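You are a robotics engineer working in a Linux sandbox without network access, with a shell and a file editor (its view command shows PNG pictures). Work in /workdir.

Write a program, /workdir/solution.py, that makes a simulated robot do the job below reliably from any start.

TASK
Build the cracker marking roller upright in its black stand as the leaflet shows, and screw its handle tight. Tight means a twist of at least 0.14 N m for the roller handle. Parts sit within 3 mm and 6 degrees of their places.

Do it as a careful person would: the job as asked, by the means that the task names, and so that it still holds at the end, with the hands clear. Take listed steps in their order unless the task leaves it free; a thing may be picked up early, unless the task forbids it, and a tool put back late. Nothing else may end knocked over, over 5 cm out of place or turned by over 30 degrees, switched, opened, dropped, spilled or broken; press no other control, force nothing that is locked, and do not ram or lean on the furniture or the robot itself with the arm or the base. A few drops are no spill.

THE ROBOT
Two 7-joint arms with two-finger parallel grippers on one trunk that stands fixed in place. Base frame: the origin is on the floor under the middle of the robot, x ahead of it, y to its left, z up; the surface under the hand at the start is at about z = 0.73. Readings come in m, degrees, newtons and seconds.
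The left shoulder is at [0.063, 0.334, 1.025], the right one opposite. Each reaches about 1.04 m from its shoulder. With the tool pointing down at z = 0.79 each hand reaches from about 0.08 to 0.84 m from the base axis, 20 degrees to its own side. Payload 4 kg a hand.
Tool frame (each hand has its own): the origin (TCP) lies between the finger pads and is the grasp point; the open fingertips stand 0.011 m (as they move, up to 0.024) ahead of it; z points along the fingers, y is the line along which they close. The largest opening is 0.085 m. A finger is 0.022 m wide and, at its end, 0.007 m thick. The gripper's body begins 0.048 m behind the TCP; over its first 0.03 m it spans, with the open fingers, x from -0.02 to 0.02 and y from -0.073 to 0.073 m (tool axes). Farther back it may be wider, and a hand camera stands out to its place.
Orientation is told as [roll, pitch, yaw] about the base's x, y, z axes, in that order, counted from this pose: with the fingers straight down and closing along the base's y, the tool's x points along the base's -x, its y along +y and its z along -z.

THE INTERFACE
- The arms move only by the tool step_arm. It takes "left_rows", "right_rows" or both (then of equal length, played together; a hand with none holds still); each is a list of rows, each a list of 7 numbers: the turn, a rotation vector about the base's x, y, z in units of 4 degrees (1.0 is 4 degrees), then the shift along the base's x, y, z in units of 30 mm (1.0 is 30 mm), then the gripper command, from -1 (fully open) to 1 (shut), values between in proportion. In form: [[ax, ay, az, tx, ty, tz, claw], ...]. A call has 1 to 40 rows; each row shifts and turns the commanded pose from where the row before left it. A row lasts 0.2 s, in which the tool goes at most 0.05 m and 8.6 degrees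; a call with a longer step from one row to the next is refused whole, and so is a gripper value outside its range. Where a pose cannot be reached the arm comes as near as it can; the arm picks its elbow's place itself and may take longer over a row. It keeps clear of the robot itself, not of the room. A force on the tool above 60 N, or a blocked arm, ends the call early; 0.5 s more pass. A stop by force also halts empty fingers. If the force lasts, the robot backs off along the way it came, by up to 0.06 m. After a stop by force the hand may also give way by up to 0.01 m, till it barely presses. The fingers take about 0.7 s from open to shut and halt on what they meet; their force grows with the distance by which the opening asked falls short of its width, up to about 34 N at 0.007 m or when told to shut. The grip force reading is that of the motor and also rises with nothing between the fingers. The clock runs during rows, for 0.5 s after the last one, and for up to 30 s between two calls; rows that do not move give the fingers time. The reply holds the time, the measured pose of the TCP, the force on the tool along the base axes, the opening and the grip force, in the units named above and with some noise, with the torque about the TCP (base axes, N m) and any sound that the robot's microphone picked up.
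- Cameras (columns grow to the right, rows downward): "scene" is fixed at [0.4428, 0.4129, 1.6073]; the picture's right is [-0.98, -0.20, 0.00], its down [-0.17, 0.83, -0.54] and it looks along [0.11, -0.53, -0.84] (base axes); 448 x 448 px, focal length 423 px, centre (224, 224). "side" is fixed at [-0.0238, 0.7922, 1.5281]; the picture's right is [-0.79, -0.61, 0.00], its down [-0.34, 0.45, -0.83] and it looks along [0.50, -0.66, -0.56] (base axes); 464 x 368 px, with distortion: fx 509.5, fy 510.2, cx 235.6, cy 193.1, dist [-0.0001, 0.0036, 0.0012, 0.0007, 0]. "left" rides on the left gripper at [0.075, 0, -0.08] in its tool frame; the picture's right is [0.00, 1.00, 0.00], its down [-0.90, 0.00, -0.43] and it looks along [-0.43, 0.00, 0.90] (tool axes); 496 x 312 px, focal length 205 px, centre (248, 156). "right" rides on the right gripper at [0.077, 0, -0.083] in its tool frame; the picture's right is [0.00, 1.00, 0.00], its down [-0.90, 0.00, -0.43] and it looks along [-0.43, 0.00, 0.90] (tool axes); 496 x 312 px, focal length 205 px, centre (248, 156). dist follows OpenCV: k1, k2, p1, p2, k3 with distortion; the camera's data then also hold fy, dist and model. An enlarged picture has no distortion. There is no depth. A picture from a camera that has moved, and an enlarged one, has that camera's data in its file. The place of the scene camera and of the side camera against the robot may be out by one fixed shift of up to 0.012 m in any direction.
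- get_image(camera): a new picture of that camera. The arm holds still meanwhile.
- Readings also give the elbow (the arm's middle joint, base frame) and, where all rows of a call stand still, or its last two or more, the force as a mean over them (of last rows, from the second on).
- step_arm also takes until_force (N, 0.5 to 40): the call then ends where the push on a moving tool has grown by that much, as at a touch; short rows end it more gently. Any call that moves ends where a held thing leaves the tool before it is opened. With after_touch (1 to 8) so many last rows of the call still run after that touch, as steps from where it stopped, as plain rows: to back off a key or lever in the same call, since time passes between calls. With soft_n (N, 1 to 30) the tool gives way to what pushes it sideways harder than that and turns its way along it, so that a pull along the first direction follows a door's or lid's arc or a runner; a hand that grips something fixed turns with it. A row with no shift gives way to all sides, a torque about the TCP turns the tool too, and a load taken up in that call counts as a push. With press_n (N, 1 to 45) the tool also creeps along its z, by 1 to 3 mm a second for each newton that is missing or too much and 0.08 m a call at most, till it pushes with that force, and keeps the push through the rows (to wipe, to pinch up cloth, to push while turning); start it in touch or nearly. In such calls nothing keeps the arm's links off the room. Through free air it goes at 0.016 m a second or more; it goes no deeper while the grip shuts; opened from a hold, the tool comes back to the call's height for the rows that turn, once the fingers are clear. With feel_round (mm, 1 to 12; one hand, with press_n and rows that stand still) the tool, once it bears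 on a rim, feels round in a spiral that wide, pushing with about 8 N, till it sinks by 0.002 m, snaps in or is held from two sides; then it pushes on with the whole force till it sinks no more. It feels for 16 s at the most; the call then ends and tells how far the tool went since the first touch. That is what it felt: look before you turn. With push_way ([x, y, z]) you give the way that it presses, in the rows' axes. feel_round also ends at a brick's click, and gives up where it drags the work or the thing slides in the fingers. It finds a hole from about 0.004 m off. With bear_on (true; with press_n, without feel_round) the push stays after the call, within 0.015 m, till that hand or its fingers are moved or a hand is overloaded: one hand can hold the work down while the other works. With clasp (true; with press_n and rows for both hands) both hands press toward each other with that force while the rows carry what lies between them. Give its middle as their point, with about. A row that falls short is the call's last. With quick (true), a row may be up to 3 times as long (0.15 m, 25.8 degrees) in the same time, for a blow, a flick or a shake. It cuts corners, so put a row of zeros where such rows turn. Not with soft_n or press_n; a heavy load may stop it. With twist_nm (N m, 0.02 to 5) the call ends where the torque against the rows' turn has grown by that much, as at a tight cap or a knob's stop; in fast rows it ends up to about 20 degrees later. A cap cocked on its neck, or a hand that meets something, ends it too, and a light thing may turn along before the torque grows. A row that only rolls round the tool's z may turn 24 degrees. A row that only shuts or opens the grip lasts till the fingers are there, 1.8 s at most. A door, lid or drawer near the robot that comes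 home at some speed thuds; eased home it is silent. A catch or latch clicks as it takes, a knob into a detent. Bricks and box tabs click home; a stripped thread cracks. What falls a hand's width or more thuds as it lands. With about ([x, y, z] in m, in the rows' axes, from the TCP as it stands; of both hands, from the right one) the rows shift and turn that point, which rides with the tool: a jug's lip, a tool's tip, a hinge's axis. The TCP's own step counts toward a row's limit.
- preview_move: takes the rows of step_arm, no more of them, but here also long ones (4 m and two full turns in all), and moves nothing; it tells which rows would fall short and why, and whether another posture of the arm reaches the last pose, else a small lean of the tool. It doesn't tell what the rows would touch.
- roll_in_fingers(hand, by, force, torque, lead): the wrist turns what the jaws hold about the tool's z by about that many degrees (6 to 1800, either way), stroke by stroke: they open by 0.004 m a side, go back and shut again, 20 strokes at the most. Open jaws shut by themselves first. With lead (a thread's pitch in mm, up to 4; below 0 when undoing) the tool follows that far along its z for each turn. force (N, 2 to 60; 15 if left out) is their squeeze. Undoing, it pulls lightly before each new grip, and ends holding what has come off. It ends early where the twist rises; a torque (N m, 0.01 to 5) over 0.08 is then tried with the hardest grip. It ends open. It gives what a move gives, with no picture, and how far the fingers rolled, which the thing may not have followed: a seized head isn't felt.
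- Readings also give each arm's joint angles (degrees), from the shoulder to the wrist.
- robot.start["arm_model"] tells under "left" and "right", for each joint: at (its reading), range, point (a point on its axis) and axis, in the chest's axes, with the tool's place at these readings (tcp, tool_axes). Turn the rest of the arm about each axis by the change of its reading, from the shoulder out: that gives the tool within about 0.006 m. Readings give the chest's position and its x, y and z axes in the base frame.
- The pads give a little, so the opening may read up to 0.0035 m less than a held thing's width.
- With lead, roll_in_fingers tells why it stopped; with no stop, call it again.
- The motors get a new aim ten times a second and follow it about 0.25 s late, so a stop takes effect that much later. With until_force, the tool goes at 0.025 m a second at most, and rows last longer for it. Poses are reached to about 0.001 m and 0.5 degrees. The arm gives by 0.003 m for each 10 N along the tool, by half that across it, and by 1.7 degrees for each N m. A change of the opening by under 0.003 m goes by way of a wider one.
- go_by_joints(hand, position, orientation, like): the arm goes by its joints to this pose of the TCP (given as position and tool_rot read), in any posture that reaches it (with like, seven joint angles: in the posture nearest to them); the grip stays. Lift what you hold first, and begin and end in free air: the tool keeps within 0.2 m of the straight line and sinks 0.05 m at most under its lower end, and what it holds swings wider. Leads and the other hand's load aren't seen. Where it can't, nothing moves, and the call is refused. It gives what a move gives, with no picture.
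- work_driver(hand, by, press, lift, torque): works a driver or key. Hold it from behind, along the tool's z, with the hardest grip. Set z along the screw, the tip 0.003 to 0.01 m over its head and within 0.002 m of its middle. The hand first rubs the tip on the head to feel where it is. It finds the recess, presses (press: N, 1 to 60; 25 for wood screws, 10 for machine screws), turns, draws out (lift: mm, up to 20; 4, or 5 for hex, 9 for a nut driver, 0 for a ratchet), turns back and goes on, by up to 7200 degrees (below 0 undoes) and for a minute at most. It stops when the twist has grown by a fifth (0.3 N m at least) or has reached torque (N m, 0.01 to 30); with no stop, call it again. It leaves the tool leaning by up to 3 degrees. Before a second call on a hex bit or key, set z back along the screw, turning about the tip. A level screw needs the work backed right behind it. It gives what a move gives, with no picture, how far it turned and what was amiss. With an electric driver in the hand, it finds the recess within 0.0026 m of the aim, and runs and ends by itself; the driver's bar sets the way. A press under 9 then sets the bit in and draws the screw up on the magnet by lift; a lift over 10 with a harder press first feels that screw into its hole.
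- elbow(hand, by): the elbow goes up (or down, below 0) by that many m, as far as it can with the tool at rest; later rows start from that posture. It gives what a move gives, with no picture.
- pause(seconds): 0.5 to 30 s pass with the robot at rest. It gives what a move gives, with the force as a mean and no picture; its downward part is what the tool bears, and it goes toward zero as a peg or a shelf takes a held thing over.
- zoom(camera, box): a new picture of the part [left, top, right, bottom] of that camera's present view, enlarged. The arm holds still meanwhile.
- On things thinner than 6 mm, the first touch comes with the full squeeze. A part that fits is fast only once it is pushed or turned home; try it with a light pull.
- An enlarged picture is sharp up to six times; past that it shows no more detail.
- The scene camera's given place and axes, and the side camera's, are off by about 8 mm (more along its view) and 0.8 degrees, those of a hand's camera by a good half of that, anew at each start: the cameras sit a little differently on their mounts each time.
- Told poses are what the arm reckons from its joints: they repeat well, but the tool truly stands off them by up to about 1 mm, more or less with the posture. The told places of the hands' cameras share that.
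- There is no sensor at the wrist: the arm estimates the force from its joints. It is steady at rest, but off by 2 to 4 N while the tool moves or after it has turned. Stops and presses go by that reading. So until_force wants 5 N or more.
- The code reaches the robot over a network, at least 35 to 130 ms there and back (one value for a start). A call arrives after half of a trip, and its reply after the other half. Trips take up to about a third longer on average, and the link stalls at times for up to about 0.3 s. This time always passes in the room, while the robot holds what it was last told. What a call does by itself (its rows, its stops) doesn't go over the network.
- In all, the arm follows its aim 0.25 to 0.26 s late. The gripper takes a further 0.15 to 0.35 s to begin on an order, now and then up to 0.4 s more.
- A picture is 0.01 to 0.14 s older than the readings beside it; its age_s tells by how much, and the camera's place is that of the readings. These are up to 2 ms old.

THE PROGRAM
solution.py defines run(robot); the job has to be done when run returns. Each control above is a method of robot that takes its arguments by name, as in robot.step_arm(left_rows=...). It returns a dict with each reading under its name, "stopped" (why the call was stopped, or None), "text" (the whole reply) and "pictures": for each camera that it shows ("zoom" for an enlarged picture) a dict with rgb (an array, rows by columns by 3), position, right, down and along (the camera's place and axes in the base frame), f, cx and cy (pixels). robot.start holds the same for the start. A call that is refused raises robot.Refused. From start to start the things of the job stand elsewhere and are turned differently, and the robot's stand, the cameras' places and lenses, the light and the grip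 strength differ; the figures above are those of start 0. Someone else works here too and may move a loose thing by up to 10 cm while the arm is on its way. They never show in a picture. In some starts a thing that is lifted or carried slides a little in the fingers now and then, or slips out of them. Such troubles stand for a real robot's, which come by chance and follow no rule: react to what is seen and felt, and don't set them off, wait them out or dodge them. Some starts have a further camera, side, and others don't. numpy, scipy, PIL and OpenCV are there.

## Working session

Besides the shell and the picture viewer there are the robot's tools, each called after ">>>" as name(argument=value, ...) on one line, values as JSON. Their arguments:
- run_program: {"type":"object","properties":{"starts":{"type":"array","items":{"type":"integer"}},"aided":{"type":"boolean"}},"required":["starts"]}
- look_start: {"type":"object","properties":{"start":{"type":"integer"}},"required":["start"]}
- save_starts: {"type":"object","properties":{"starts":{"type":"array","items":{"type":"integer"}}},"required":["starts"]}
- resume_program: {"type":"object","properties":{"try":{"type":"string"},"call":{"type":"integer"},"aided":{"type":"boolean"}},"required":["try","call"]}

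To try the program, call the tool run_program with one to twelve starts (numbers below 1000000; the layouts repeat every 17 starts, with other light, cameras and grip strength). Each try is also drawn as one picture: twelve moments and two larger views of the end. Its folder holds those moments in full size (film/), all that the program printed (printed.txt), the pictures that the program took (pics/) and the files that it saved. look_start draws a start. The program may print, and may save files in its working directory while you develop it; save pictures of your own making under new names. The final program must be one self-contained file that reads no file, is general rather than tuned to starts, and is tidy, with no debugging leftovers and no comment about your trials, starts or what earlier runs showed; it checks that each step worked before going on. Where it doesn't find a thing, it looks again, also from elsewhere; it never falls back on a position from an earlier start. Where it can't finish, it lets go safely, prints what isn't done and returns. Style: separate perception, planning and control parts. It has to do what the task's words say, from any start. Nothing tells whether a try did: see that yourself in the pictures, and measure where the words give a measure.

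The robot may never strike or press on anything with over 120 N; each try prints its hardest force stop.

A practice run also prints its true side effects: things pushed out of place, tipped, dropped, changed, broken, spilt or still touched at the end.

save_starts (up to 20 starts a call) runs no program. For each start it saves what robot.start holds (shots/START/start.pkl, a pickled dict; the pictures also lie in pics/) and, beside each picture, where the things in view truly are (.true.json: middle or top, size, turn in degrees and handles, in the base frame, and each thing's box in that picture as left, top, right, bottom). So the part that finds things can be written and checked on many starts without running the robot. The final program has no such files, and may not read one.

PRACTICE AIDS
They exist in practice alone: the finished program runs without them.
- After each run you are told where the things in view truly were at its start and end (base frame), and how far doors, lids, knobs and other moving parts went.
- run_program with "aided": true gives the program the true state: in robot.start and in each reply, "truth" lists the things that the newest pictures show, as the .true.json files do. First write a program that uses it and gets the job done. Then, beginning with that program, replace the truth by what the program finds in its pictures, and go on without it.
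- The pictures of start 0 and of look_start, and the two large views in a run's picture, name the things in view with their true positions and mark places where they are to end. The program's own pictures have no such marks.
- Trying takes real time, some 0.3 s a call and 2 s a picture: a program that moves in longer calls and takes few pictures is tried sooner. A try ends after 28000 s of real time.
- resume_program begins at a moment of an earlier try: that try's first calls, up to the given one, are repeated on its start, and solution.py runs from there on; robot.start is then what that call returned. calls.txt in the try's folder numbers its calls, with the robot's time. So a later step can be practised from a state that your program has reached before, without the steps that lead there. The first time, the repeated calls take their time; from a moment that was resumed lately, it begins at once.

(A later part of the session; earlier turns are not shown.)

```bash
cd /workdir && ls runs | tail -15 && ls runs/029_start4007 && ls runs/029_start4007/pics | tail -50 && cat runs/029_start4007/printed.txt && cat src/12_close.py
```

```text
027_start67
027_start70
027_start75
029_start10006
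029_start1007
029_start11000
029_start12010
029_start2012
029_start3001
029_start4007
029_start5011
029_start6001
029_start7018
029_start8010
029_start9017
calls.txt
film
film.png
pics
printed.txt
solution.py
336_zoom.json
336_zoom.png
342_zoom.json
342_zoom.png
345_zoom.json
345_zoom.png
350_zoom.json
350_zoom.png
353_zoom.json
353_zoom.png
359_zoom.json
359_zoom.png
362_zoom.json
362_zoom.png
367_zoom.json
367_zoom.png
370_zoom.json
370_zoom.png
374_zoom.json
374_zoom.png
377_zoom.json
377_zoom.png
382_zoom.json
382_zoom.png
385_zoom.json
385_zoom.png
390_zoom.json
390_zoom.png
394_zoom.json
394_zoom.png
399_zoom.json
399_zoom.png
402_zoom.json
402_zoom.png
408_zoom.json
408_zoom.png
411_zoom.json
411_zoom.png
416_zoom.json
416_zoom.png
420_zoom.json
420_zoom.png
425_zoom.json
425_zoom.png
428_zoom.json
428_zoom.png
431_zoom.json
431_zoom.png
434_zoom.json
434_zoom.png
Step 1: the axle is in place.
Step 2: the guide ring is in place.
Step 3: the short spacer is in place.
Step 4: the marking wheel is in place.
Step 5: the long spacer is in place.
Step 6: the marking wheel is in place.
With the long spacer: the long spacer is no longer where it was.
With the long spacer: the long spacer is no longer where it was.
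With the long spacer: the long spacer is no longer where it was.
With the long spacer: the long spacer is no longer where it was.
With the long spacer: the long spacer is no longer where it was.
With the long spacer: no long spacer is to be seen.
With the long spacer: no long spacer is to be seen.
Not done; still to be mounted: long spacer, marking wheel, short spacer, guide ring, handle.
def see_again(thing, picture, scene):
    """A loose part as a close picture shows it, or None if it is not where it was."""
    guesses = [thing.pose, *resting_poses(thing.kind, thing.pose.p, scene)]
    score, pose = sighting(thing.kind, guesses, [picture], scene)
    if not score:
        return None
    if thing.kind == "axle":
        pose = refine(axle_shape, pose, [picture], (0.0005,) * 3 + (1 * DEG, 1 * DEG, 0), 0.0015)
    elif pose.axis @ thing.pose.axis < 0:
        pose = pose.nudged([0, 0, 0, np.pi, 0, 0])
    return replace(thing, pose=pose)


def with_hole_found(handle, picture):
    """The handle posed with its hole at the right end, if the picture shows one of its end faces."""
    eye = handle.pose.local(picture.eye.p)
    side = np.sign(eye[2])
    end = side * handle.half[2]
    if side * unit(eye - end * EZ)[2] < 0.35 or not picture.colours(handle.pose.apply(end * EZ))[1]:
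        return handle
    shifts = shift_grid((0.0015, 0.0015, 0), 0.0005) @ handle.pose.R.T
    mouth = support(lambda eye: circle_edge(0.005, end, least=32), handle.pose, [picture], shifts, 0.0005)
    is_right = (mouth.max() > 0.35) == (side < 0)
    return Thing("handle", handle.pose if is_right else handle.pose.nudged([0, 0, 0, np.pi, 0, 0]), True)


def pitched(part, angle):
    """The pose of a held part after it has swung about the line between the pads."""
    return part.pose.turned(turn(angle * EY), (fingertip_reach(grip_width(part.kind)) - 0.008) * EZ)


def see_held_disc(part, pictures):
    """The pose of a disc between the pads, or None; the search widens until the disc shows well."""
    best = WELL_SEEN, None
    for reach, step, pitches in ((0.0014, 0.0007, (0,)), (0.006, 0.001, range(-12, 13, 3)),
                                 (0.02, 0.002, range(-60, 61, 5))):
        spread = step, 0.0005, step, 2 * DEG, 3 * DEG, 0
        guesses = [pitched(part, pitch * DEG) for pitch in pitches]
        score, pose = best_fit(SHAPES[part.kind], guesses, pictures, (reach, 0, reach), step, spread)
        if score > best[0] + 0.04:
            best = score, pose
        if best[0] > 0.65 and reach > 0.002:
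            break
    return best[1]


def see_held_bar(part, pictures):
    """The pose of the handle or the axle between the pads, or None.

    The camera sees a bar from within the plane in which it can slide, and so tells little of its
    distance. The answer is therefore the least slide that puts its two ends where they show.
    """
    ends, whole, best = ends_shape(part.kind), SHAPES[part.kind], (0, None)
    stages = (0, 0.001, 0, 0), (0.01, 0.001, 16, 0.25), (0.024, 0.002, 64, 0.4)
    for reach, step, swing_most, doubt in stages:
        shifts, guesses = shift_grid((reach, 0, reach), step), []
        for pitch in np.linspace(-swing_most, swing_most, 17 if reach else 1) * DEG:
            guess = pitched(part, pitch)
            scores = (sum(support(shape, guess, pictures, shifts, step) for shape in (whole, ends))
                      - 0.3 * np.hypot(np.linalg.norm(shifts, axis=1), 0.04 * pitch) / max(reach, step))
            guesses.append((scores.max(), guess.shifted(shifts[scores.argmax()])))
        _, guess = max(guesses, key=lambda entry: entry[0])
        pose = refine(ends, guess, pictures, (0.0007, 0, 0.0007, 0, 0.5 * DEG, 0), 0.0015)
        scores = [support(shape, pose, pictures)[0] for shape in (ends, whole)]
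        if min(scores) > WELL_SEEN and sum(scores) - doubt > best[0]:
            best = sum(scores) - doubt, pose
        if scores[0] > 0.6 and best[1] is not None:
            break
    return best[1]


def see_held(part, picture):
    """The part between the pads as the picture shows it, posed in the tool frame, or None."""
    pose = (see_held_disc if part.kind in DISCS else see_held_bar)(part, [picture.in_tool_frame()])
    return pose and replace(part, pose=pose)


def top_shape(kind):
    """What shows of the newest part in the stand, in its own frame."""
    if kind != "axle":
        return SHAPES[kind]
    socket_rim = SOCKET_DEPTH - HALF_SIZE["axle"][2]

    def edges(eye):
        whole = bar_shape(kind)(eye)
        return whole[whole[:, 2] > socket_rim]
    return edges


def stack_shape(scene):
    """The bare rod and the newest part under it, in the frame of the seated axle."""
    kind, end = scene.mounted[-1], HALF_SIZE["axle"][2] + ROD_LENGTH
    top = HALF_SIZE["axle"][2] + scene.stack_height
    newest = moved_shape(top_shape(kind), Pose((top - HALF_SIZE[kind][2]) * EZ))

    def edges(eye):
        thread = cylinder_edges(ROD_RADIUS, max(top, end - THREAD_LENGTH), end - ROD_CHAMFER, eye)
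        cap = circle_edge(ROD_RADIUS - ROD_CHAMFER, end, 1.0, 32)
        return np.vstack([newest(eye) * [1, 1, 1, 1, 1, 1, 0.4], rod_shape(eye, top), cap,
                          thread[(thread[:, 2] < end - ROD_CHAMFER - 1e-6)]])
    return edges


def fit_stack(scene, picture):
    """The support for the axle in the stand, and its pose; it has some play in the socket."""
    spread = 0.001, 0.001, 0.0003, 0.5 * DEG, 0.5 * DEG, 2 * DEG * (len(scene.mounted) == 1)
    guesses = [scene.axle.nudged([0, 0, 0, x * DEG, y * DEG, 0]) for x, y in product((-1, 0, 1), repeat=2)]
    return best_fit(stack_shape(scene), guesses, [picture], (0.003, 0.003, 0), 0.001, spread)


def see_seat(scene, picture):
    """Bring the stand and the axle in it up to date from a close picture; gives whether they show."""
    score, stand = fit_stand([scene.stand.pose], [picture], scene)
    anew = copy(scene)
    if score > WELL_SEEN:
        anew.place_stand(stand)
    if not scene.mounted:
        scene.place_stand(anew.stand.pose)
        return score > WELL_SEEN
    (score, axle), (old_score, old_axle) = fit_stack(anew, picture), fit_stack(scene, picture)
    if score > max(0.35, old_score - 0.05):
        scene.stand, scene.axle = anew.stand, axle
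    elif old_score > 0.35:
        scene.axle = old_axle
    return max(score, old_score) > 0.35


def is_in_place(kind, pose, picture):
    """Whether the picture shows a part in the stand at this pose."""
    spread = 0.001, 0.001, 0.001, 1 * DEG, 1 * DEG, 0 if kind in DISCS else 3 * DEG
    turns = range(0, 90, 6) if kind == "handle" else (0,)
    guesses = [pose.nudged([0, 0, 0, 0, 0, yaw * DEG]) for yaw in turns]
    score, seen = best_fit(top_shape(kind), guesses, [picture], (0.002, 0.002, 0), 0.001, spread)
    if kind == "marking wheel" and colour_match(kind, seen, [picture])[0] < 0.25:
        return False    # a guide ring lower down can show the same outline
    return score > WELL_SEEN and abs(seen.p[2] - pose.p[2]) < 0.003 and angle_between(seen.axis, EZ) < 5 * DEG
```

```bash
cd /workdir && cat src/11_find.py && cat dev/replay.py
```

```text
# ======================================================================================
# Perception: finding the things
# ======================================================================================

# Brightness, redness and blueness against the grey board: the usual values and their spread.
RED = [((-0.1, 0.75, -0.2), (0.6, 0.27, 0.15)), ((0.35, 0.38, -0.08), (0.35, 0.12, 0.07))]
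COLOURS = {
    "guide ring": [((0.05, -0.27, -0.42), (0.6, 0.12, 0.18))],
    "short spacer": [((-0.65, 0.32, -0.19), (0.55, 0.13, 0.13))],
    "long spacer": [((0.18, 0.22, -0.37), (0.4, 0.10, 0.12))],
    "marking wheel": [((0.62, 0.02, -0.02), (0.33, 0.09, 0.14))],
    "handle": RED,
    "axle": RED,
}
WELL_SEEN = 0.42       # the least support for a thing to count as seen
CLEARLY_SEEN = 0.70    # with this much, a disc need not stand out by its colour
ON_THE_FLAT = (0.004, 0.004, 0, 0, 0, 4 * DEG)    # spreads for a thing that can only slide and turn


def best_fit(shape, guesses, pictures, reach, step, spread, keep=3):
    """Search about each guess, refine the few best, and give (support, pose) of the very best."""
    fits = []
    for _, pose in search(shape, guesses, pictures, reach, step)[:keep]:
        pose = refine(shape, pose, pictures, spread, max(step, 0.001))
        fits.append((support(shape, pose, pictures)[0], pose))
    return max(fits, key=lambda entry: entry[0])


def calibrate(camera, pad_pictures, opening, board=None, pictures=()):
    """Find a camera's true place by its hand's pads and, if given, by the board's edges.

    Gives whether the pads are seen.
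    """
    pads, tool = pads_shape(opening), Pose(np.zeros(3))
    pad_pictures = [picture.in_tool_frame() for picture in pad_pictures]
    if board is None:
        camera.mount = camera.told_mount
        _, found = search(pads, [tool], pad_pictures, (0.016, 0.014, 0.016), 0.002)[0]
        camera.mount = camera.mount.shifted(-found.p)

    def sightings(x):
        from_tool = camera.mount.nudged(x[:6]).inverse()
        return [(picture, pads, from_tool) for picture in pad_pictures] + [
            (picture, board_shape, from_tool @ picture.tool.inverse() @ board.pose.nudged(x[6:]))
            for picture in pictures]

    spread = [0.003] * 3 + [0.8 * DEG] * 3 + [0.008, 0.008, 0.0003, 0, 0, 1 * DEG]
    for reach in (0.006 if pictures else 0.002, 0.002):
        camera.mount = camera.mount.nudged(fit_edges(sightings, spread, reach)[:6])
    return support(pads, tool, pad_pictures)[0] > WELL_SEEN


def find_board(pictures):
    middle = 0.5, -0.08, BOARD_Z - HALF_SIZE["board"][2]
    guesses = [upright(middle, yaw * DEG) for yaw in range(-12, 13, 2)]
    score, pose = best_fit(board_shape, guesses, pictures, (0.2, 0.22, 0), 0.012,
                           (0.01, 0.01, 0, 0, 0, 2 * DEG))
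    return Thing("board", pose) if score > 0.3 else None


def leaflet_face(across, up):
    """Points of the leaflet's face in its frame, by their place across it and their height."""
    across, up = np.broadcast_arrays(across, up)
    return np.stack([up * np.tan(LEAFLET_LEAN), across, up], -1)


def find_leaflet(board, pictures):
    """The leaflet beyond the board, by how much whiter it is inside its outline than outside."""
    across, up, side = np.linspace(-0.2, 0.2, 30), np.linspace(0.01, 0.12, 8), LEAFLET_WIDTH / 2
    inside, outside = (np.vstack([leaflet_face(across, inset), leaflet_face(side - inset, up),
                                  leaflet_face(inset - side, up)]) for inset in (0.005, -0.005))
    shifts = shift_grid((0.09, 0.22, 0), 0.006)
    middle = np.append(board.pose.apply(0.27 * EX)[:2], TABLE_Z)
    best = 0.1 * len(inside), None
    for yaw in np.arange(-24, 25, 2) * DEG:
        pose, scores = upright(middle, yaw), 0
        for picture in pictures:
            (inner, shown), (outer, also_shown) = (picture.colours(pose.apply(points) + shifts[:, None])
                                                   for points in (inside, outside))
            whiter = np.clip((inner - outer) @ (1, -1, 2), -0.1, 0.4) * (inner[..., 0] > 0)
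            scores = scores + (whiter * shown * also_shown).sum(1)
        if scores.max() > best[0]:
            best = scores.max(), pose.shifted(shifts[scores.argmax()])
    return best[1]


def fit_stand(guesses, pictures, scene):
    """The support for the stand near the best of the guesses, and its pose there."""
    guesses = [pose.nudged([0, 0, 0, 0, 0, yaw * DEG]) for pose in guesses for yaw in (-5, 0, 5)]
    shape = block_shape if scene.mounted else stand_shape
    return best_fit(shape, guesses, pictures, (0.012, 0.012, 0), 0.002, ON_THE_FLAT)


def find_stand(scene, pictures):
    """The stand's pose: where it was if it still shows there, else anywhere on the board; or None."""
    score, pose = (0, None) if scene.stand is None else fit_stand([scene.stand.pose], pictures, scene)
    if score < WELL_SEEN:
        rise = scene.board.half[2] + HALF_SIZE["stand"][2]
        places = scene.board.pose.apply(shift_grid((0.12, 0.32, 0), 0.08) + rise * EZ)
        guesses = [upright(place, yaw * DEG) for place in places for yaw in range(0, 90, 10)]
        shape = block_shape if scene.mounted else stand_shape
        rough = search(shape, guesses, pictures, (0.04, 0.04, 0), 0.01)
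        score, pose = fit_stand([pose for _, pose in rough[:12]], pictures, scene)
    return pose if score > WELL_SEEN else None


def likeness(colours, kind, camera):
    """How much colours are like a part's (0 to 1), even where glare washes a disc's colour out."""
    modes = COLOURS[kind]
    if kind in DISCS:
        modes = [(camera.shown_colour(usual + glare * EX), spread)
                 for usual, spread in modes for glare in (0, 0.2)]
    distances = [(((colours - usual) / spread) ** 2).sum(-1) for usual, spread in modes]
    return np.exp(-np.min(distances, 0) / 2).astype(np.float32)


def colour_spots(kind, picture, scene):
    """Places on the table where a picture taken from above has a spot of this part's colour, or a bore."""
    def blurred(image, size):
        return cv2.GaussianBlur(image, (0, 0), size * picture.f / (picture.eye.p[2] - BOARD_Z))

    radius, _, half_length = HALF_SIZE[kind]
    alike, brightness = likeness(picture.colour, kind, picture.camera), picture.colour[..., 0]
    response = blurred(alike, 0.55 * radius) - 0.7 * blurred(alike, 1.6 * radius)
    if kind in DISCS:
        bore = blurred(brightness, 2 * BORE_RADIUS) - blurred(brightness, 0.6 * BORE_RADIUS)
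        response += np.clip(bore, 0, 0.5) * (0.4 + blurred(alike, 0.55 * radius))
    peaks = (response >= cv2.dilate(response, np.ones((21, 21)))) & (response > 0.1)
    rows, columns = np.nonzero(peaks & (picture.hidden_beyond > 1))
    spots = []
    for k in np.argsort(-response[rows, columns]):
        ray = picture.ray((columns[k], rows[k]))
        for surface in (BOARD_Z + 2 * HALF_SIZE["stand"][2], BOARD_Z, TABLE_Z):
            place = picture.eye.p + ray * (surface + min(half_length, 0.018) - picture.eye.p[2]) / ray[2]
            if scene.surface_z(place) > surface - 0.001:
                break
        if scene.off_board(place) < 0.3:
            spots.append(place)
    return spots[:10]


def body_shape(kind):
    """The shape of a part's coloured body, that is without the axle's rod."""
    return SHAPES[kind] if kind in DISCS else bar_shape(kind)


def colour_match(kind, pose, pictures):
    """How much the part's colour fills its outline, and how much it lies round it (0 to 1)."""
    inner, outer = [], []
    for picture in pictures:
        points, _, weights = edges_in_view(body_shape(kind), picture.eye.inverse() @ pose)
        outline = points[(weights > CREASE) & (np.hypot(*points[:, :2].T) > 2 * BORE_RADIUS)]
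        for scale, values in ((0.5, inner), (0.8, inner), (1.3, outer), (1.8, outer)):
            colours, shown = picture.colours(pose.apply(scale * outline))
            values += list(likeness(colours[shown], kind, picture.camera))
    return np.mean(inner or [0]), np.mean(outer or [0])


def resting_poses(kind, place, scene, is_propped=False):
    """The ways in which a part can lie at a place: level, sloping down from an edge, or propped up."""
    def direction(yaw):
        return scene.board.pose.R @ turn(yaw * DEG * EZ)

    if is_propped:
        stances = product((14, 28, 42), range(0, 360, 45))
    elif kind in DISCS:
        step = (HALF_SIZE[kind][0] + 0.012) * EX
        downhill = [yaw for yaw in range(0, 360, 45) if scene.surface_z(place + direction(yaw) @ step)
                    < scene.surface_z(place - direction(yaw) @ step)]
        stances = [(0, 0), *product((18, 34), downhill)]
        stances += [(90, yaw) for yaw in range(0, 180, 20) if "spacer" in kind]
    else:
        stances = [(90, yaw) for yaw in range(0, 180, 12)]
        stances += [(0, yaw) for yaw in range(0, 90, 15) if kind == "handle"]
    return [scene.settled(kind, Pose(place, direction(yaw) @ turn(tilt * DEG * EY))) for tilt, yaw in stances]


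def fit_resting(kind, guesses, pictures, scene, reach, step):
    """The best pose of a part that rests on something; one that lies almost level is set level."""
    shape = body_shape(kind)
    spread = np.array([0.003, 0.003, 0.003, 6 * DEG, 6 * DEG, 0 if kind in DISCS else 5 * DEG])
    score, pose = best_fit(shape, guesses, pictures, (reach, reach, 0), step, spread)
    upmost = np.abs(pose.R[2]).argmax()
    up = pose.R[:, upmost] * np.sign(pose.R[2, upmost])
    if kind in DISCS and upmost != 2:
        up = unit(EZ - pose.axis * pose.axis[2])
    on_the_flat = np.ptp(scene.surface_z(pose.p + circle(HALF_SIZE[kind][0] + 0.003, 0, 16))) == 0
    if angle_between(up, EZ) < (35 if on_the_flat else 14) * DEG:
        to_part = Pose(np.zeros(3), swing(up, EZ) @ pose.R)
        rise = HALF_SIZE[kind][upmost]
        level = upright([*pose.p[:2], scene.surface_z(pose.p) + rise])
        level_score, level = best_fit(moved_shape(shape, to_part), [level], pictures, (0.005, 0.005, 0),
                                      0.001, ON_THE_FLAT)
        if level_score > score - (0.1 if on_the_flat else 0.06):
            return level_score, level @ to_part
    return score, pose


def with_rod(grip, pictures):
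    """The pose of a red grip turned toward the end at which a rod is best seen, and its support."""
    guesses = [grip.nudged([0, 0, 0, flip, 0, 0]).turned(turn(yaw * DEG * EZ), grip.p)
               for flip in (0, np.pi) for yaw in np.arange(-4, 4.1, 0.5)]
    return search(rod_shape, guesses, pictures, (0, 0, 0), 0.001)[0]


def sighting(kind, guesses, pictures, scene):
    """How sure a part is to lie near one of the guessed poses (0 if it is not there), and its pose.

    A disc on its rim shows little but straight lines, as many other things do, and counts for less.
    """
    score, pose = fit_resting(kind, guesses, pictures, scene, 0.015, 0.003)
    inside, around = colour_match(kind, pose, pictures)
    is_on_rim = kind in DISCS and abs(pose.axis[2]) < 0.65
    is_clear = kind in DISCS and not is_on_rim and score + 0.3 * inside > CLEARLY_SEEN
    if score < WELL_SEEN or inside < 0.15 or (inside < 1.6 * around and not is_clear):
        return 0, pose
    if kind == "axle":
        rod_score, pose = with_rod(pose, pictures)
        if rod_score < 0.2:
            return 0, pose
        score += rod_score
    return score + 0.4 * (inside - around) - 0.2 * is_on_rim - max(0, scene.off_board(pose.p) - 0.04), pose


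def all_sightings(kind, pictures, scene, is_propped):
    """Each place where such a part may lie, as (how sure, part)."""
    tried, sightings = [], []
    for place in (spot for picture in pictures for spot in colour_spots(kind, picture, scene)):
        if all(np.linalg.norm(place - other) > 0.012 for other in tried):
            tried.append(place)
            score, pose = sighting(kind, resting_poses(kind, place, scene, is_propped), pictures, scene)
            doubts = sum(old.kind == kind and old.pose.gap(pose)[0] < 0.02 for old in scene.not_found)
            sightings.append((score - 0.2 * doubts, Thing(kind, pose)))
    return sightings


def separation(thing, others):
    """The distance from above to the nearest of other things: 1 where round ones would just touch."""
    return min((np.hypot(*(thing.pose.p - other.pose.p)[:2]) / (thing.half[0] + other.half[0])
                for other in others), default=np.inf)


def find_loose(wanted, pictures, scene):
    """The best sightings of the wanted parts, which may name a kind several times.

    Discs that are not found lying by themselves are then sought on or under their neighbours.
    """
    things, missing, sightings = [], list(wanted), []
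    for is_propped in (False, True):
        kinds = DISCS.intersection(missing) if is_propped else set(missing)
        for kind in sorted(kinds):
            sightings += all_sightings(kind, pictures, scene, is_propped)
        for score, thing in sorted(sightings, key=lambda entry: -entry[0]):
            if is_propped:
                has_room = 0.45 < separation(thing, [*things, scene.stand]) < 1.5
            else:
                has_room = separation(thing, things) > 0.85
            if score > WELL_SEEN and has_room and thing.kind in kinds and thing.kind in missing:
                missing.remove(thing.kind)
                things.append(thing)
    return things


def read_survey(scene, pictures, wanted):
    """Bring the scene up to date from pictures of the whole board."""
    for picture in pictures:
        picture.take_for_grey(scene.board.pose.apply(shift_grid((0.14, 0.34, 0), 0.02)))
    if scene.leaflet is None:
        scene.leaflet = find_leaflet(scene.board, pictures)
    if scene.leaflet is not None:
        side = LEAFLET_WIDTH / 2
        corners = leaflet_face([-side, side, side, -side], [0.004, 0.004, LEAFLET_HEIGHT, LEAFLET_HEIGHT])
        for picture in pictures:
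            picture.hide_within(scene.leaflet.apply(corners))
    stand = find_stand(scene, pictures)
    if stand is None:
        raise Trouble("the stand is not to be seen")
    scene.place_stand(stand)
    if scene.mounted:
        heights = np.arange(-0.02, scene.stack_height + 0.001, 0.005)
        radii = np.where((heights < 0) | (scene.stack_height == 0), 0.017, 0.03)
        for picture in pictures:
            picture.hide_behind_balls(np.array([scene.on_rod(height) for height in heights]), radii)
    scene.loose = find_loose(wanted, pictures, scene)


"""rebuild Picture objects from a final-type run's pics"""
exec(open('/workdir/dev/o.py').read())
def raw(f):
    j=json.load(open(f[:-4]+'.json')); j['rgb']=cv2.imread(f)[...,::-1]; return j
class Run:
    def __init__(s,name,tools):
        s.d='/workdir/runs/%s/pics/'%name; s.Z=[int(f[-12:-9]) for f in sorted(glob.glob(s.d+'*zoom.png'))]; s.cam={}
        for h in HANDS:
            r=raw(s.d+'000_%s.png'%h); s.cam[h]=Camera(r,Pose(np.array(tools[h+'_position']),Rotation.from_euler('xyz',tools[h+'_tool_rot'],degrees=True).as_matrix()@FINGERS_DOWN))
        z=s.Z[1:9]; views={'left':[s.pic(n,'left') for n in (z[1],z[3])],'right':[s.pic(n,'right') for n in (z[5],z[7])]}
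        pads={'left':[s.pic(n,'left',None) for n in (z[0],z[2])],'right':[s.pic(n,'right',None) for n in (z[4],z[6])]}
        class B: pass
        b=B(); b.scene=s.scene=Scene(); b.hands={h:B() for h in HANDS}
        for h in HANDS: b.hands[h].camera=s.cam[h]; b.hands[h].opening=0.0852
        Builder.calibrate_cameras(b,views,pads); read_survey(s.scene,sum(views.values(),[]),[])
    def pic(s,n,h,opening=0.085):
        r=raw(s.d+'%03d_zoom.png'%n); c=s.cam[h]; p=Picture(r,c,(told_eye(r)@c.told_mount.inverse()).p)
        if opening: b=hand_balls(opening); p.hide_behind_balls(p.tool.apply(b[:,:3]),b[:,3])
        return p
```

```bash
cd /workdir && sed -n '280,440p' runs/029_start4007/calls.txt | cut -c1-150 | grep -n -i "zoom" | head -40; cat dev/o.py; cat src/40_job.py
```

```text
2:281 735.2 s zoom
5:284 745.1 s zoom
10:289 754.9 s zoom
13:292 759.8 s zoom
18:297 793.8 s zoom
21:300 803.7 s zoom
26:305 811.7 s zoom
29:308 819.6 s zoom
34:313 853.1 s zoom
37:316 862.8 s zoom
42:321 870.6 s zoom
45:324 877.8 s zoom
48:327 905.8 s zoom
51:330 912.6 s zoom
56:335 927.6 s zoom
59:338 937.5 s zoom
64:343 945.5 s zoom
67:346 953.3 s zoom
72:351 989.7 s zoom
75:354 1000.1 s zoom
80:359 1007.6 s zoom
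83:362 1015.3 s zoom
88:367 1050.7 s zoom
91:370 1062.0 s zoom
96:375 1069.2 s zoom
99:378 1077.2 s zoom
102:381 1108.8 s zoom
105:384 1115.6 s zoom
"""offline helpers on a run's ov/*.pkl"""
import sys,glob,pickle,time,json,os
sys.path.insert(0,'/workdir/dev')
import sol
from sol import *
import importlib.util
np.set_printoptions(precision=4,suppress=True,linewidth=200)
def fat(x):
    if isinstance(x,Picture):
        if x.log is None:
            c=x.colour; x.rgb=x.rgb.astype(np.float32); x.log=np.log(x.rgb+10); x.colour=(x.log@TO_COLOUR.T).astype(np.float32); x.colour+=c-x.colour[0,0]
            x.hidden_beyond=x.hidden_beyond.astype(np.float32)
    elif isinstance(x,(list,tuple)): [fat(v) for v in x]
    elif isinstance(x,dict): [fat(v) for v in x.values()]
    return x
def ld(f): return fat(pickle.load(open(f,'rb')))
def ov(run,pat='*'): return sorted(glob.glob('/workdir/runs/%s*/ov/%s.pkl'%(run,pat)))
def mm(v): return np.round(np.asarray(v)*1000,1)
def draw(pic,items,scale=1,text=None):
    im=cv2.resize(pic.rgb[...,::-1].astype(np.uint8),None,fx=scale,fy=scale,interpolation=cv2.INTER_CUBIC)
    for shape,pose in items:
        sp=pic.eye.inverse()@pose; P,T,Wt=edges_in_view(shape,sp); seen=sp.apply(P)
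        for (u,v),ok in zip((pic.pixels(seen)+0.5)*scale-0.5,pic.shows(seen)):
            if abs(u)<5000 and abs(v)<5000: cv2.circle(im,(int(u*8),int(v*8)),7,(255,0,255) if ok else (255,255,0),-1,cv2.LINE_AA,3)
    if text: cv2.putText(im,text,(3,14),0,0.45,(0,255,255),1)
    return im
def mont(ims,cols,out='/tmp/m.png'):
    H=max(i.shape[0] for i in ims);W=max(i.shape[1] for i in ims)
    g=np.zeros(((len(ims)+cols-1)//cols*H,cols*W,3),np.uint8)
    for k,i in enumerate(ims):
        r,c=divmod(k,cols); g[r*H:r*H+i.shape[0],c*W:c*W+i.shape[1]]=i
    cv2.imwrite(out,g)
# ======================================================================================
# The job
# ======================================================================================

class Builder:
    """Takes the leaflet's steps in their order, and looks or feels whether each one worked."""

    ATTEMPTS = 7
    CARRYING = 0.6    # the cost of a radian of the way with a part in the hand
    PADS_BOX, SURVEY_BOX = (0.26, 0.56, 0.74, 0.93), (1 / 6, 0, 5 / 6, 2 / 3)    # shares of the view
    SOFT_GRIP = grip_width("handle") - 0.0025
    FORCED_APART = grip_width("handle") + 0.0024    # which takes a twist of about 0.4 N m
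    TIGHT = 0.22    # N m as felt; well over the 0.14 asked for, since the reading wavers

    def __init__(self, robot):
        self.robot, self.scene = robot, Scene()
        self.planner = Planner(robot.start, self.scene)
        readings = dict(robot.start)
        self.hands = {name: Hand(robot, name, readings) for name in HANDS}
        self.parking = {}    # the posture in which each arm waits

    # ---- Getting about ----

    @property
    def postures(self):
        return {name: hand.joints for name, hand in self.hands.items()}

    def rank(self, hand, strokes, opening, without=None, load=None, effort=None):
        """The strokes that a hand can make while the other arm is parked, best first."""
        postures = {**self.postures, **self.parking, hand.name: hand.joints}
        effort = (0.15 if hand.held is None else self.CARRYING) if effort is None else effort
        return self.planner.rank(hand.name, strokes, postures, opening, table_obstacles(self.scene, without),
                                 load, effort)

    def follow_route(self, hand, strokes):
        """Go to the beginning of the best stroke to which there is a free route; gives that stroke."""
        arm = self.planner.arms[hand.name]
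        for stroke in strokes[:6]:
            route = self.planner.route(hand.name, stroke.joints, self.postures, hand.opening, hand.load)
            if route is None:
                continue
            try:
                for posture in route:
                    for leg in self.planner.legs(hand.name, hand.joints, posture):
                        hand.go_by_joints(arm.pose(leg), leg)
            except Refusal:
                continue
            hand.reach(stroke.poses[0])
            return stroke
        raise Trouble(f"there is no free way for the {hand.name} arm")

    def park(self, hand):
        if hand.name not in self.parking or np.abs(hand.joints - self.parking[hand.name]).max() > 5 * DEG:
            strokes = self.planner.rank(hand.name, parking_strokes(hand.name), self.postures, hand.opening,
                                        table_obstacles(self.scene), hand.load)
            self.follow_route(hand, strokes)
            self.parking[hand.name] = hand.joints

    def travel(self, hand, strokes):
        """Park the other arm, then go to the beginning of the best stroke; gives that stroke."""
        for other in self.hands.values():
            if other is not hand:
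                self.park(other)
        return self.follow_route(hand, strokes)

    def go_and_view(self, hand, target, sight, yaws, leans, play):
        """Take a view of a target; where the arm has no room for it, with more and more play."""
        for widening in (1, 2, 3, 4):
            strokes = view_strokes(target, sight, hand.camera, yaws, leans, widening * play)
            ranked = self.rank(hand, strokes, hand.opening, load=hand.load)
            if ranked:
                break
        self.travel(hand, ranked)

    # ---- Looking ----

    def board_from_afar(self):
        """Roughly where the board's middle is, by the fixed camera; else a place ahead of the robot."""
        height, width, _ = self.robot.start["pictures"]["scene"]["rgb"].shape
        raw = self.robot.zoom(camera="scene", box=[0, 0, width, height])["pictures"]["zoom"]
        board = find_board([Picture(raw, Camera(raw, Pose(np.zeros(3))), np.zeros(3))])
        return AHEAD if board is None else board.pose.p

    def look_over_board(self, middle):
        """Two pictures, turned against each other, from each hand over its half; also of its pads."""
        views, pads = {name: [] for name in HANDS}, {name: [] for name in HANDS}
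        for (name, hand), side in zip(self.hands.items(), (1, -1)):
            size = np.tile(hand.camera.size, 2)
            for shift, yaws in (((0.035, side * 0.2, 0), (180, 168, 192)),
                                ((0.01, side * 0.19, 0), 180 + side * np.array([90, -90, 65, -65]))):
                self.go_and_view(hand, middle + shift, (0, -0.1, 0.44), yaws, (25, 18), 0.03)
                if self.scene.board is None:
                    pads[name].append(hand.look(size * self.PADS_BOX, past_hand=False))
                views[name].append(hand.look(size * self.SURVEY_BOX))
        return views, pads

    def calibrate_cameras(self, views, pads):
        """Find the board, and with its help where the hands' cameras truly sit."""
        pictures = sum(views.values(), [])
        for name, hand in self.hands.items():
            if not calibrate(hand.camera, pads[name], hand.opening):
                raise Trouble(f"the {name} camera does not show its pads")
        for _ in range(2):
            board = find_board(pictures)
            if board is None:
                raise Trouble("the board is not to be seen")
            for name, hand in self.hands.items():
                calibrate(hand.camera, pads[name], hand.opening, board, views[name])
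        self.scene.board = find_board(pictures)

    def survey(self, failures):
        """Find the stand and the loose parts; while some are missing, look again from elsewhere."""
        wanted = STEPS[len(self.scene.mounted):]
        for again in range(3):
            first = self.scene.board is None
            middle = self.board_from_afar() if first else self.scene.board.pose.p
            spread = min(0.04 * (again + max(0, failures - 1)), 0.12)
            stray = self.planner.random.uniform(-spread, spread, 3) * (0.7, 1, 0.3)
            views, pads = self.look_over_board(middle + stray)
            if first:
                self.calibrate_cameras(views, pads)
            read_survey(self.scene, sum(views.values(), []), wanted)
            if len(self.scene.loose) == len(wanted):
                break

    def look_closely(self, hand, thing):
        """The loose part as the hand above it sees it."""
        picture = hand.look_at(thing.pose.p, 0.08 if thing.kind == "axle" else 0.055)
        seen = see_again(thing, picture, self.scene)
        if seen is None:
            self.scene.not_found.append(thing)
            raise Trouble(f"the {thing.kind} is no longer where it was")
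        if seen.kind == "handle":
            seen = with_hole_found(seen, picture)
        self.scene.loose[self.scene.loose.index(thing)] = seen
        return seen

    def find_hole(self, handle):
        """Look at an end of the lying handle to tell which one has the hole."""
        bearing = np.degrees(np.arctan2(handle.pose.axis[1], handle.pose.axis[0]))
        yaws = bearing + np.array([0, 180, 25, -25, 205, 155])
        options = []
        for hand in self.hands.values():
            strokes = view_strokes(handle.pose.p, (0, 0, 0.21), hand.camera, yaws, (-20, 65, -30, 75), 0.015)
            options += self.rank(hand, strokes, hand.opening)[:4]
        hand, strokes = self.best_hand(options, "see the handle's end")
        self.travel(hand, strokes)
        return self.look_closely(hand, handle)

    def look_into_hand(self, hand):
        part = hand.held
        places = hand.pose.apply(part.pose.apply(np.outer((0, 0.05 * (part.kind == "axle")), EZ)))
        seen = see_held(part, hand.look_at(places, np.hypot(*part.half[1:]) + 0.012, past_load=False))
        if seen is None:
            raise Trouble(f"the {part.kind} is not to be seen between the fingers")
        hand.held = seen

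    def look_at_seat(self, hand):
        """Look at the stand and the rod's tip; gives whether they are where they were."""
        scene = self.scene
        top = scene.on_rod(ROD_LENGTH) if scene.mounted else scene.stand.pose.p
        if see_seat(scene, hand.look_at([scene.stand.pose.p, top], (0.085, 0.015))):
            return True
        stand = find_stand(scene, [hand.look((0, 0, *hand.camera.size))])
        if stand is None:
            raise Trouble("the stand is no longer where it was")
        scene.place_stand(stand)
        return False

    def shows_in_place(self, hand, kind, place, from_here=True):
        """Whether a part is to be seen in its place in the stand, if need be from other sides."""
        for yaws in (None, (180, 150, 210, 120, 240), (90, 270, 60, 300, 135, 225))[not from_here:]:
            if yaws is not None:
                self.go_and_view(hand, place, (0, 0, 0.26), yaws, (55, -5), 0.02)
            if is_in_place(kind, Pose(place, self.scene.axle.R), hand.look_at(place, 0.05)):
                return True
        return False

    # ---- Choosing ----

    def best_hand(self, options, purpose):
        """The hand with the best of these ranked strokes, and its own strokes."""
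        if not options:
            raise Trouble(f"neither hand can {purpose}")
        options = sorted(options, key=lambda stroke: stroke.cost)
        return self.hands[options[0].hand], [stroke for stroke in options if stroke.hand == options[0].hand]

    def rank_mounts(self, hand, kind, hold, effort=None):
        return self.rank(hand, mount_strokes(kind, hold, self.scene), open_width(kind), effort=effort)

    def rank_set_downs(self, hand, kind, hold, spots, without=None, effort=None):
        strokes, opening = set_down_strokes(kind, hold, spots, self.scene), open_width(gripped(kind, hold))
        return self.rank(hand, strokes, opening, without, thing_balls(kind, hold), effort)

    def rank_grasps(self, things, grips, onward):
        """Grasps of any of these parts after which the hand can go on, as {stroke: part}.

        onward(hand, grip) lists the strokes with which it can, and their cost is added in.
        """
        strokes, grasps = {thing: grasp_strokes(thing, grips, self.scene) for thing in things}, {}
        grips = {stroke.grip for thing in things for stroke in strokes[thing]}
        for hand in self.hands.values():
            following = {grip: onward(hand, grip)[:60] for grip in grips}
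            for thing, between in product(things, (things[0].kind, "rod")):
                useful = [stroke for stroke in strokes[thing]
                          if following[stroke.grip] and gripped(thing.kind, stroke.hold) == between]
                for stroke in self.rank(hand, useful, open_width(between), thing):
                    stroke.cost += min(then.cost + self.CARRYING * joint_way(stroke.joints, then.joints)
                                       for then in following[stroke.grip])
                    grasps[stroke] = thing
        return grasps

    def grasps_to_mount(self, things):
        kind = things[0].kind
        return self.rank_grasps(things, MOUNT_GRIPS[kind], lambda hand, grip: self.rank_mounts(
            hand, kind, hand_on_part(kind, grip).inverse(), effort=0))

    def grasps_to_set_down(self, thing, spots):
        kind = thing.kind
        return self.rank_grasps([thing], CARRY_GRIPS[kind], lambda hand, grip: self.rank_set_downs(
            hand, kind, hand_on_part(kind, grip).inverse(), spots, thing, effort=0))

    # ---- Handling ----

    def pick_up(self, grasps):
        """Lift a part by the best of these grasps; gives the hand, or None if it has to be planned anew."""
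        hand, strokes = self.best_hand(list(grasps), "grasp the part")
        kind = grasps[strokes[0]].kind
        hand.open_for(kind, strokes[0].hold)
        planned = self.travel(hand, strokes)
        hand.open_for(kind, planned.hold)
        before = grasps[planned]
        thing = self.look_closely(hand, before)
        turns = {stroke: stroke.poses[0].gap(hand.pose)[1]
                 for stroke in grasp_strokes(thing, {planned.grip: 0}, self.scene)}
        stroke = min(turns, key=turns.get, default=None)
        if stroke is None or turns[stroke] > 20 * DEG or not is_free(stroke, thing, self.scene):
            return None
        hover, grasp = stroke.poses
        hand.reach(hover, within=0.001)
        try:
            if hand.feel(grasp) > 0.003:
                raise Trouble(f"the fingers met something on their way down to the {kind}")
            hand.grip(replace(thing, pose=stroke.hold.shifted(hand.pose.local(grasp.p) * (1, 0, 1))))
            self.scene.loose.remove(thing)
        except Trouble:
            hand.open_for(kind, stroke.hold)
            raise
        finally:
            hand.move(hover)
        if kind in DISCS:
            self.look_into_hand(hand)
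        return hand

    def set_down(self, hand, spots=None):
        kind = hand.held.kind
        spots = spots or free_spots(self.scene)
        stroke = self.travel(hand, self.rank_set_downs(hand, kind, hand.held.pose, spots))
        hover, down = stroke.poses
        hand.feel(down.shifted(-0.004 * EZ))
        self.scene.loose.append(replace(hand.held, pose=self.scene.settled(kind, hand.pose @ hand.held.pose)))
        hand.open_for(kind, hand.held.pose)
        hand.reach(hover)

    def move_aside(self, things):
        """Bring the first of these parts that can be grasped to a roomy spot."""
        for thing in things:
            spots = free_spots(self.scene)
            grasps = self.grasps_to_set_down(thing, spots)
            if grasps:
                hand = self.pick_up(grasps)
                if hand is not None:
                    self.set_down(hand, spots)
                return
        raise Trouble(f"neither hand can grasp the {things[0].kind}")

    def fetch(self, kind):
        """Take a part in such a way that it can be mounted, moving it or its neighbours first if need be."""
        for _ in range(8):
            things = [thing for thing in self.scene.loose if thing.kind == kind]
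            if not things:
                raise Trouble(f"no {kind} is to be seen")
            if kind == "handle" and not things[0].hole_known and abs(things[0].pose.axis[2]) < 0.7:
                things = [self.find_hole(things[0])]
            grasps = self.grasps_to_mount(things)
            if grasps:
                hand = self.pick_up(grasps)
                if hand is not None:
                    return hand
            else:
                self.move_aside(things + neighbours(things, self.scene))
        raise Trouble(f"the {kind} could not be taken so that it can be mounted")

    def gauge(self, hand, level_with_tip):
        """Touch the rod's tip beside the handle's hole, to learn how far the handle hangs down."""
        aside = level_with_tip.shifted(0.008 * level_with_tip.R[:, 1])
        hand.reach(aside.shifted(ABOVE_SEAT * EZ))
        is_felt = hand.feel(aside.shifted(-0.01 * EZ)) > 0.003
        early = hand.pose.p[2] - aside.p[2]
        hand.reach(aside.shifted((max(early, 0) + 0.01) * EZ))
        if not is_felt:
            raise Trouble("the rod's tip is not to be felt under the handle")
        hand.held = replace(hand.held, pose=hand.held.pose.shifted(-early * hand.pose.R[2]))

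    def lower_into_place(self, hand):
        """Lower the held part into the socket or down the rod; gives whether it went in."""
        kind, scene = hand.held.kind, self.scene
        meets, home = seat_of(kind, scene)

        def tool(place):
            return tool_for(kind, hand.held.pose, place, hand.pose.R, scene)

        hand.reach(tool(meets + ABOVE_SEAT * EZ))
        self.look_into_hand(hand)
        if kind == "handle":
            self.gauge(hand, tool(meets))
        hand.reach(tool(meets + 0.012 * EZ))
        beyond, low, high = SEATING[kind]
        for shift in probing_shifts(kind):
            above = tool(meets + shift + 0.005 * EZ)
            hand.reach(above, 0.03, within=0.0004)
            try:
                height = hand.feel(tool(home + shift / 2 - beyond * EZ)) - beyond
            except Trouble:
                if hand.held is not None:
                    raise
                return True
            if low < height < high:
                return True
            hand.reach(above, 0.04)
            if height < meets[2] - home[2] - 0.006:
                break
        hand.reach(tool(meets + ABOVE_SEAT * EZ))
        return False

    def offer(self, hand):
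        """Bring the held part down to its seat; if it does not go in, look anew from another side."""
        kind, tried = hand.held.kind, []
        for _ in range(3):
            strokes = self.rank_mounts(hand, kind, hand.held.pose)
            for stroke in strokes:
                stroke.cost += sum(stroke.poses[0].gap(pose)[1] < 25 * DEG for pose in tried)
            strokes.sort(key=lambda stroke: stroke.cost)
            tried.append(self.travel(hand, strokes).poses[0])
            if self.look_at_seat(hand) and self.lower_into_place(hand):
                return
        raise Trouble(f"the {kind} did not go in as it was held")

    def felt_twist(self, hand):
        """The twist that the gripped handle bears: how much torque goes when the fingers open."""
        gripped = hand.torque_at_rest()
        hand.set_opening(open_width("handle"))
        return gripped - hand.torque_at_rest()

    def screw_tight(self, hand):
        """Turn the handle, which rests on the thread, in quarter turns until it is tight; gives the twist.

        The fingers hold softly, so that the square handle forces them apart once it is seated.
        """
        middle, to_seat = self.scene.on_rod(ROD_LENGTH), HANDLE_TURNS * 2 * np.pi
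        start, turned = hand.pose.shifted(0.001 * EZ), 0
        hand.held = None

        def tool(angle):
            sunk = THREAD_PITCH * min(turned, to_seat) / (2 * np.pi)
            return start.turned(turn(-angle * EZ), middle).shifted(-sunk * EZ)

        while turned < 1.5 * to_seat:
            hand.set_opening(self.SOFT_GRIP)
            if hand.opening < self.SOFT_GRIP + 0.001:
                raise Trouble("the handle is not between the fingers")
            angle = 0
            while angle < SCREW_STROKE - 2 * DEG:
                step = np.clip(to_seat - 30 * DEG - turned, 4 * DEG, 45 * DEG)
                hand.move(tool(min(angle + step, SCREW_STROKE)), twist_nm=0.45)
                gained = -turn_between(tool(angle).R, hand.pose.R)[2]
                angle, turned = angle + gained, turned + max(gained, 1 * DEG)
                if hand.opening > self.FORCED_APART:
                    twist = self.felt_twist(hand)
                    if twist > self.TIGHT:
                        return twist
                    hand.set_opening(self.SOFT_GRIP)
                if turned > 1.5 * to_seat:
                    break
            hand.set_opening(open_width("handle"))
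            hand.follow([tool(back) for back in np.linspace(angle, 0, 16)[1:]])
        raise Trouble("the handle turns without getting tight")

    # ---- The steps ----

    def is_on_already(self, kind):
        """Whether a part that does not lie about is to be seen in its place."""
        lying = sum(thing.kind == kind for thing in self.scene.loose)
        if kind == "handle" or lying == STEPS[len(self.scene.mounted):].count(kind):
            return False
        _, place = seat_of(kind, self.scene)
        hand = self.hands["left" if place[1] > 0 else "right"]
        return self.shows_in_place(hand, kind, place, from_here=False)

    def mount(self, kind):
        if self.is_on_already(kind):
            self.scene.mounted.append(kind)
            return
        hand = self.fetch(kind)
        self.offer(hand)
        _, place = seat_of(kind, self.scene)
        self.scene.mounted.append(kind)
        try:
            try:
                if kind == "handle":
                    print(f"The handle bears a twist of {self.screw_tight(hand):.2f} N m.")
                    place = place - HANDLE_TURNS * THREAD_PITCH * EZ
            finally:
                hand.set_opening(open_width(kind))
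                hand.move(withdrawn(hand.pose))
            if not self.shows_in_place(hand, kind, place):
                raise Trouble(f"the {kind} is not to be seen in its place")
        except Trouble:
            self.scene.mounted.pop()
            raise

    def put_away(self, hand):
        """Set down whatever the hand holds: on a free spot, or if there is no way to one, right below."""
        for _ in range(2):
            try:
                if hand.held is not None:
                    self.set_down(hand)
            except Trouble as trouble:
                print(f"While setting a part down: {trouble}.")
        if hand.held is not None:
            hand.feel(hand.pose.shifted((TABLE_Z - hand.pose.p[2]) * EZ))
            hand.open_for(hand.held.kind, hand.held.pose)
            hand.move(withdrawn(hand.pose))

    def build(self):
        """Mount the parts in their order; after a trouble, look over everything and try again."""
        attempts, is_current = 0, False
        while len(self.scene.mounted) < len(STEPS) and attempts < self.ATTEMPTS:
            kind = STEPS[len(self.scene.mounted)]
            try:
                if not is_current:
                    for hand in self.hands.values():
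                        self.put_away(hand)
                    self.survey(failures=attempts)
                self.mount(kind)
                attempts, is_current = 0, True
                print(f"Step {len(self.scene.mounted)}: the {kind} is in place.")
            except Trouble as trouble:
                attempts, is_current = attempts + 1, False
                print(f"With the {kind}: {trouble}.")

    def finish(self):
        """Put down whatever is held and take both hands clear."""
        for hand in sorted(self.hands.values(), key=lambda hand: hand.held is None):
            try:
                self.put_away(hand)
                self.park(hand)
            except Trouble as trouble:
                print(f"While clearing the {hand.name} hand: {trouble}.")


def run(robot):
    builder = Builder(robot)
    builder.build()
    builder.finish()
    missing = STEPS[len(builder.scene.mounted):]
    print(f"Not done; still to be mounted: {', '.join(missing)}." if missing else "The roller is built.")
```

>>> save_starts(starts=[4007,1007,9017])

```text
shots/4007: start.pkl, pics/000_scene.true.json, pics/000_right.true.json, pics/000_left.true.json, pics/000_side.true.json
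shots/1007: start.pkl, pics/000_scene.true.json, pics/000_right.true.json, pics/000_left.true.json, pics/000_side.true.json
shots/9017: start.pkl, pics/000_scene.true.json, pics/000_right.true.json, pics/000_left.true.json, pics/000_side.true.json
```

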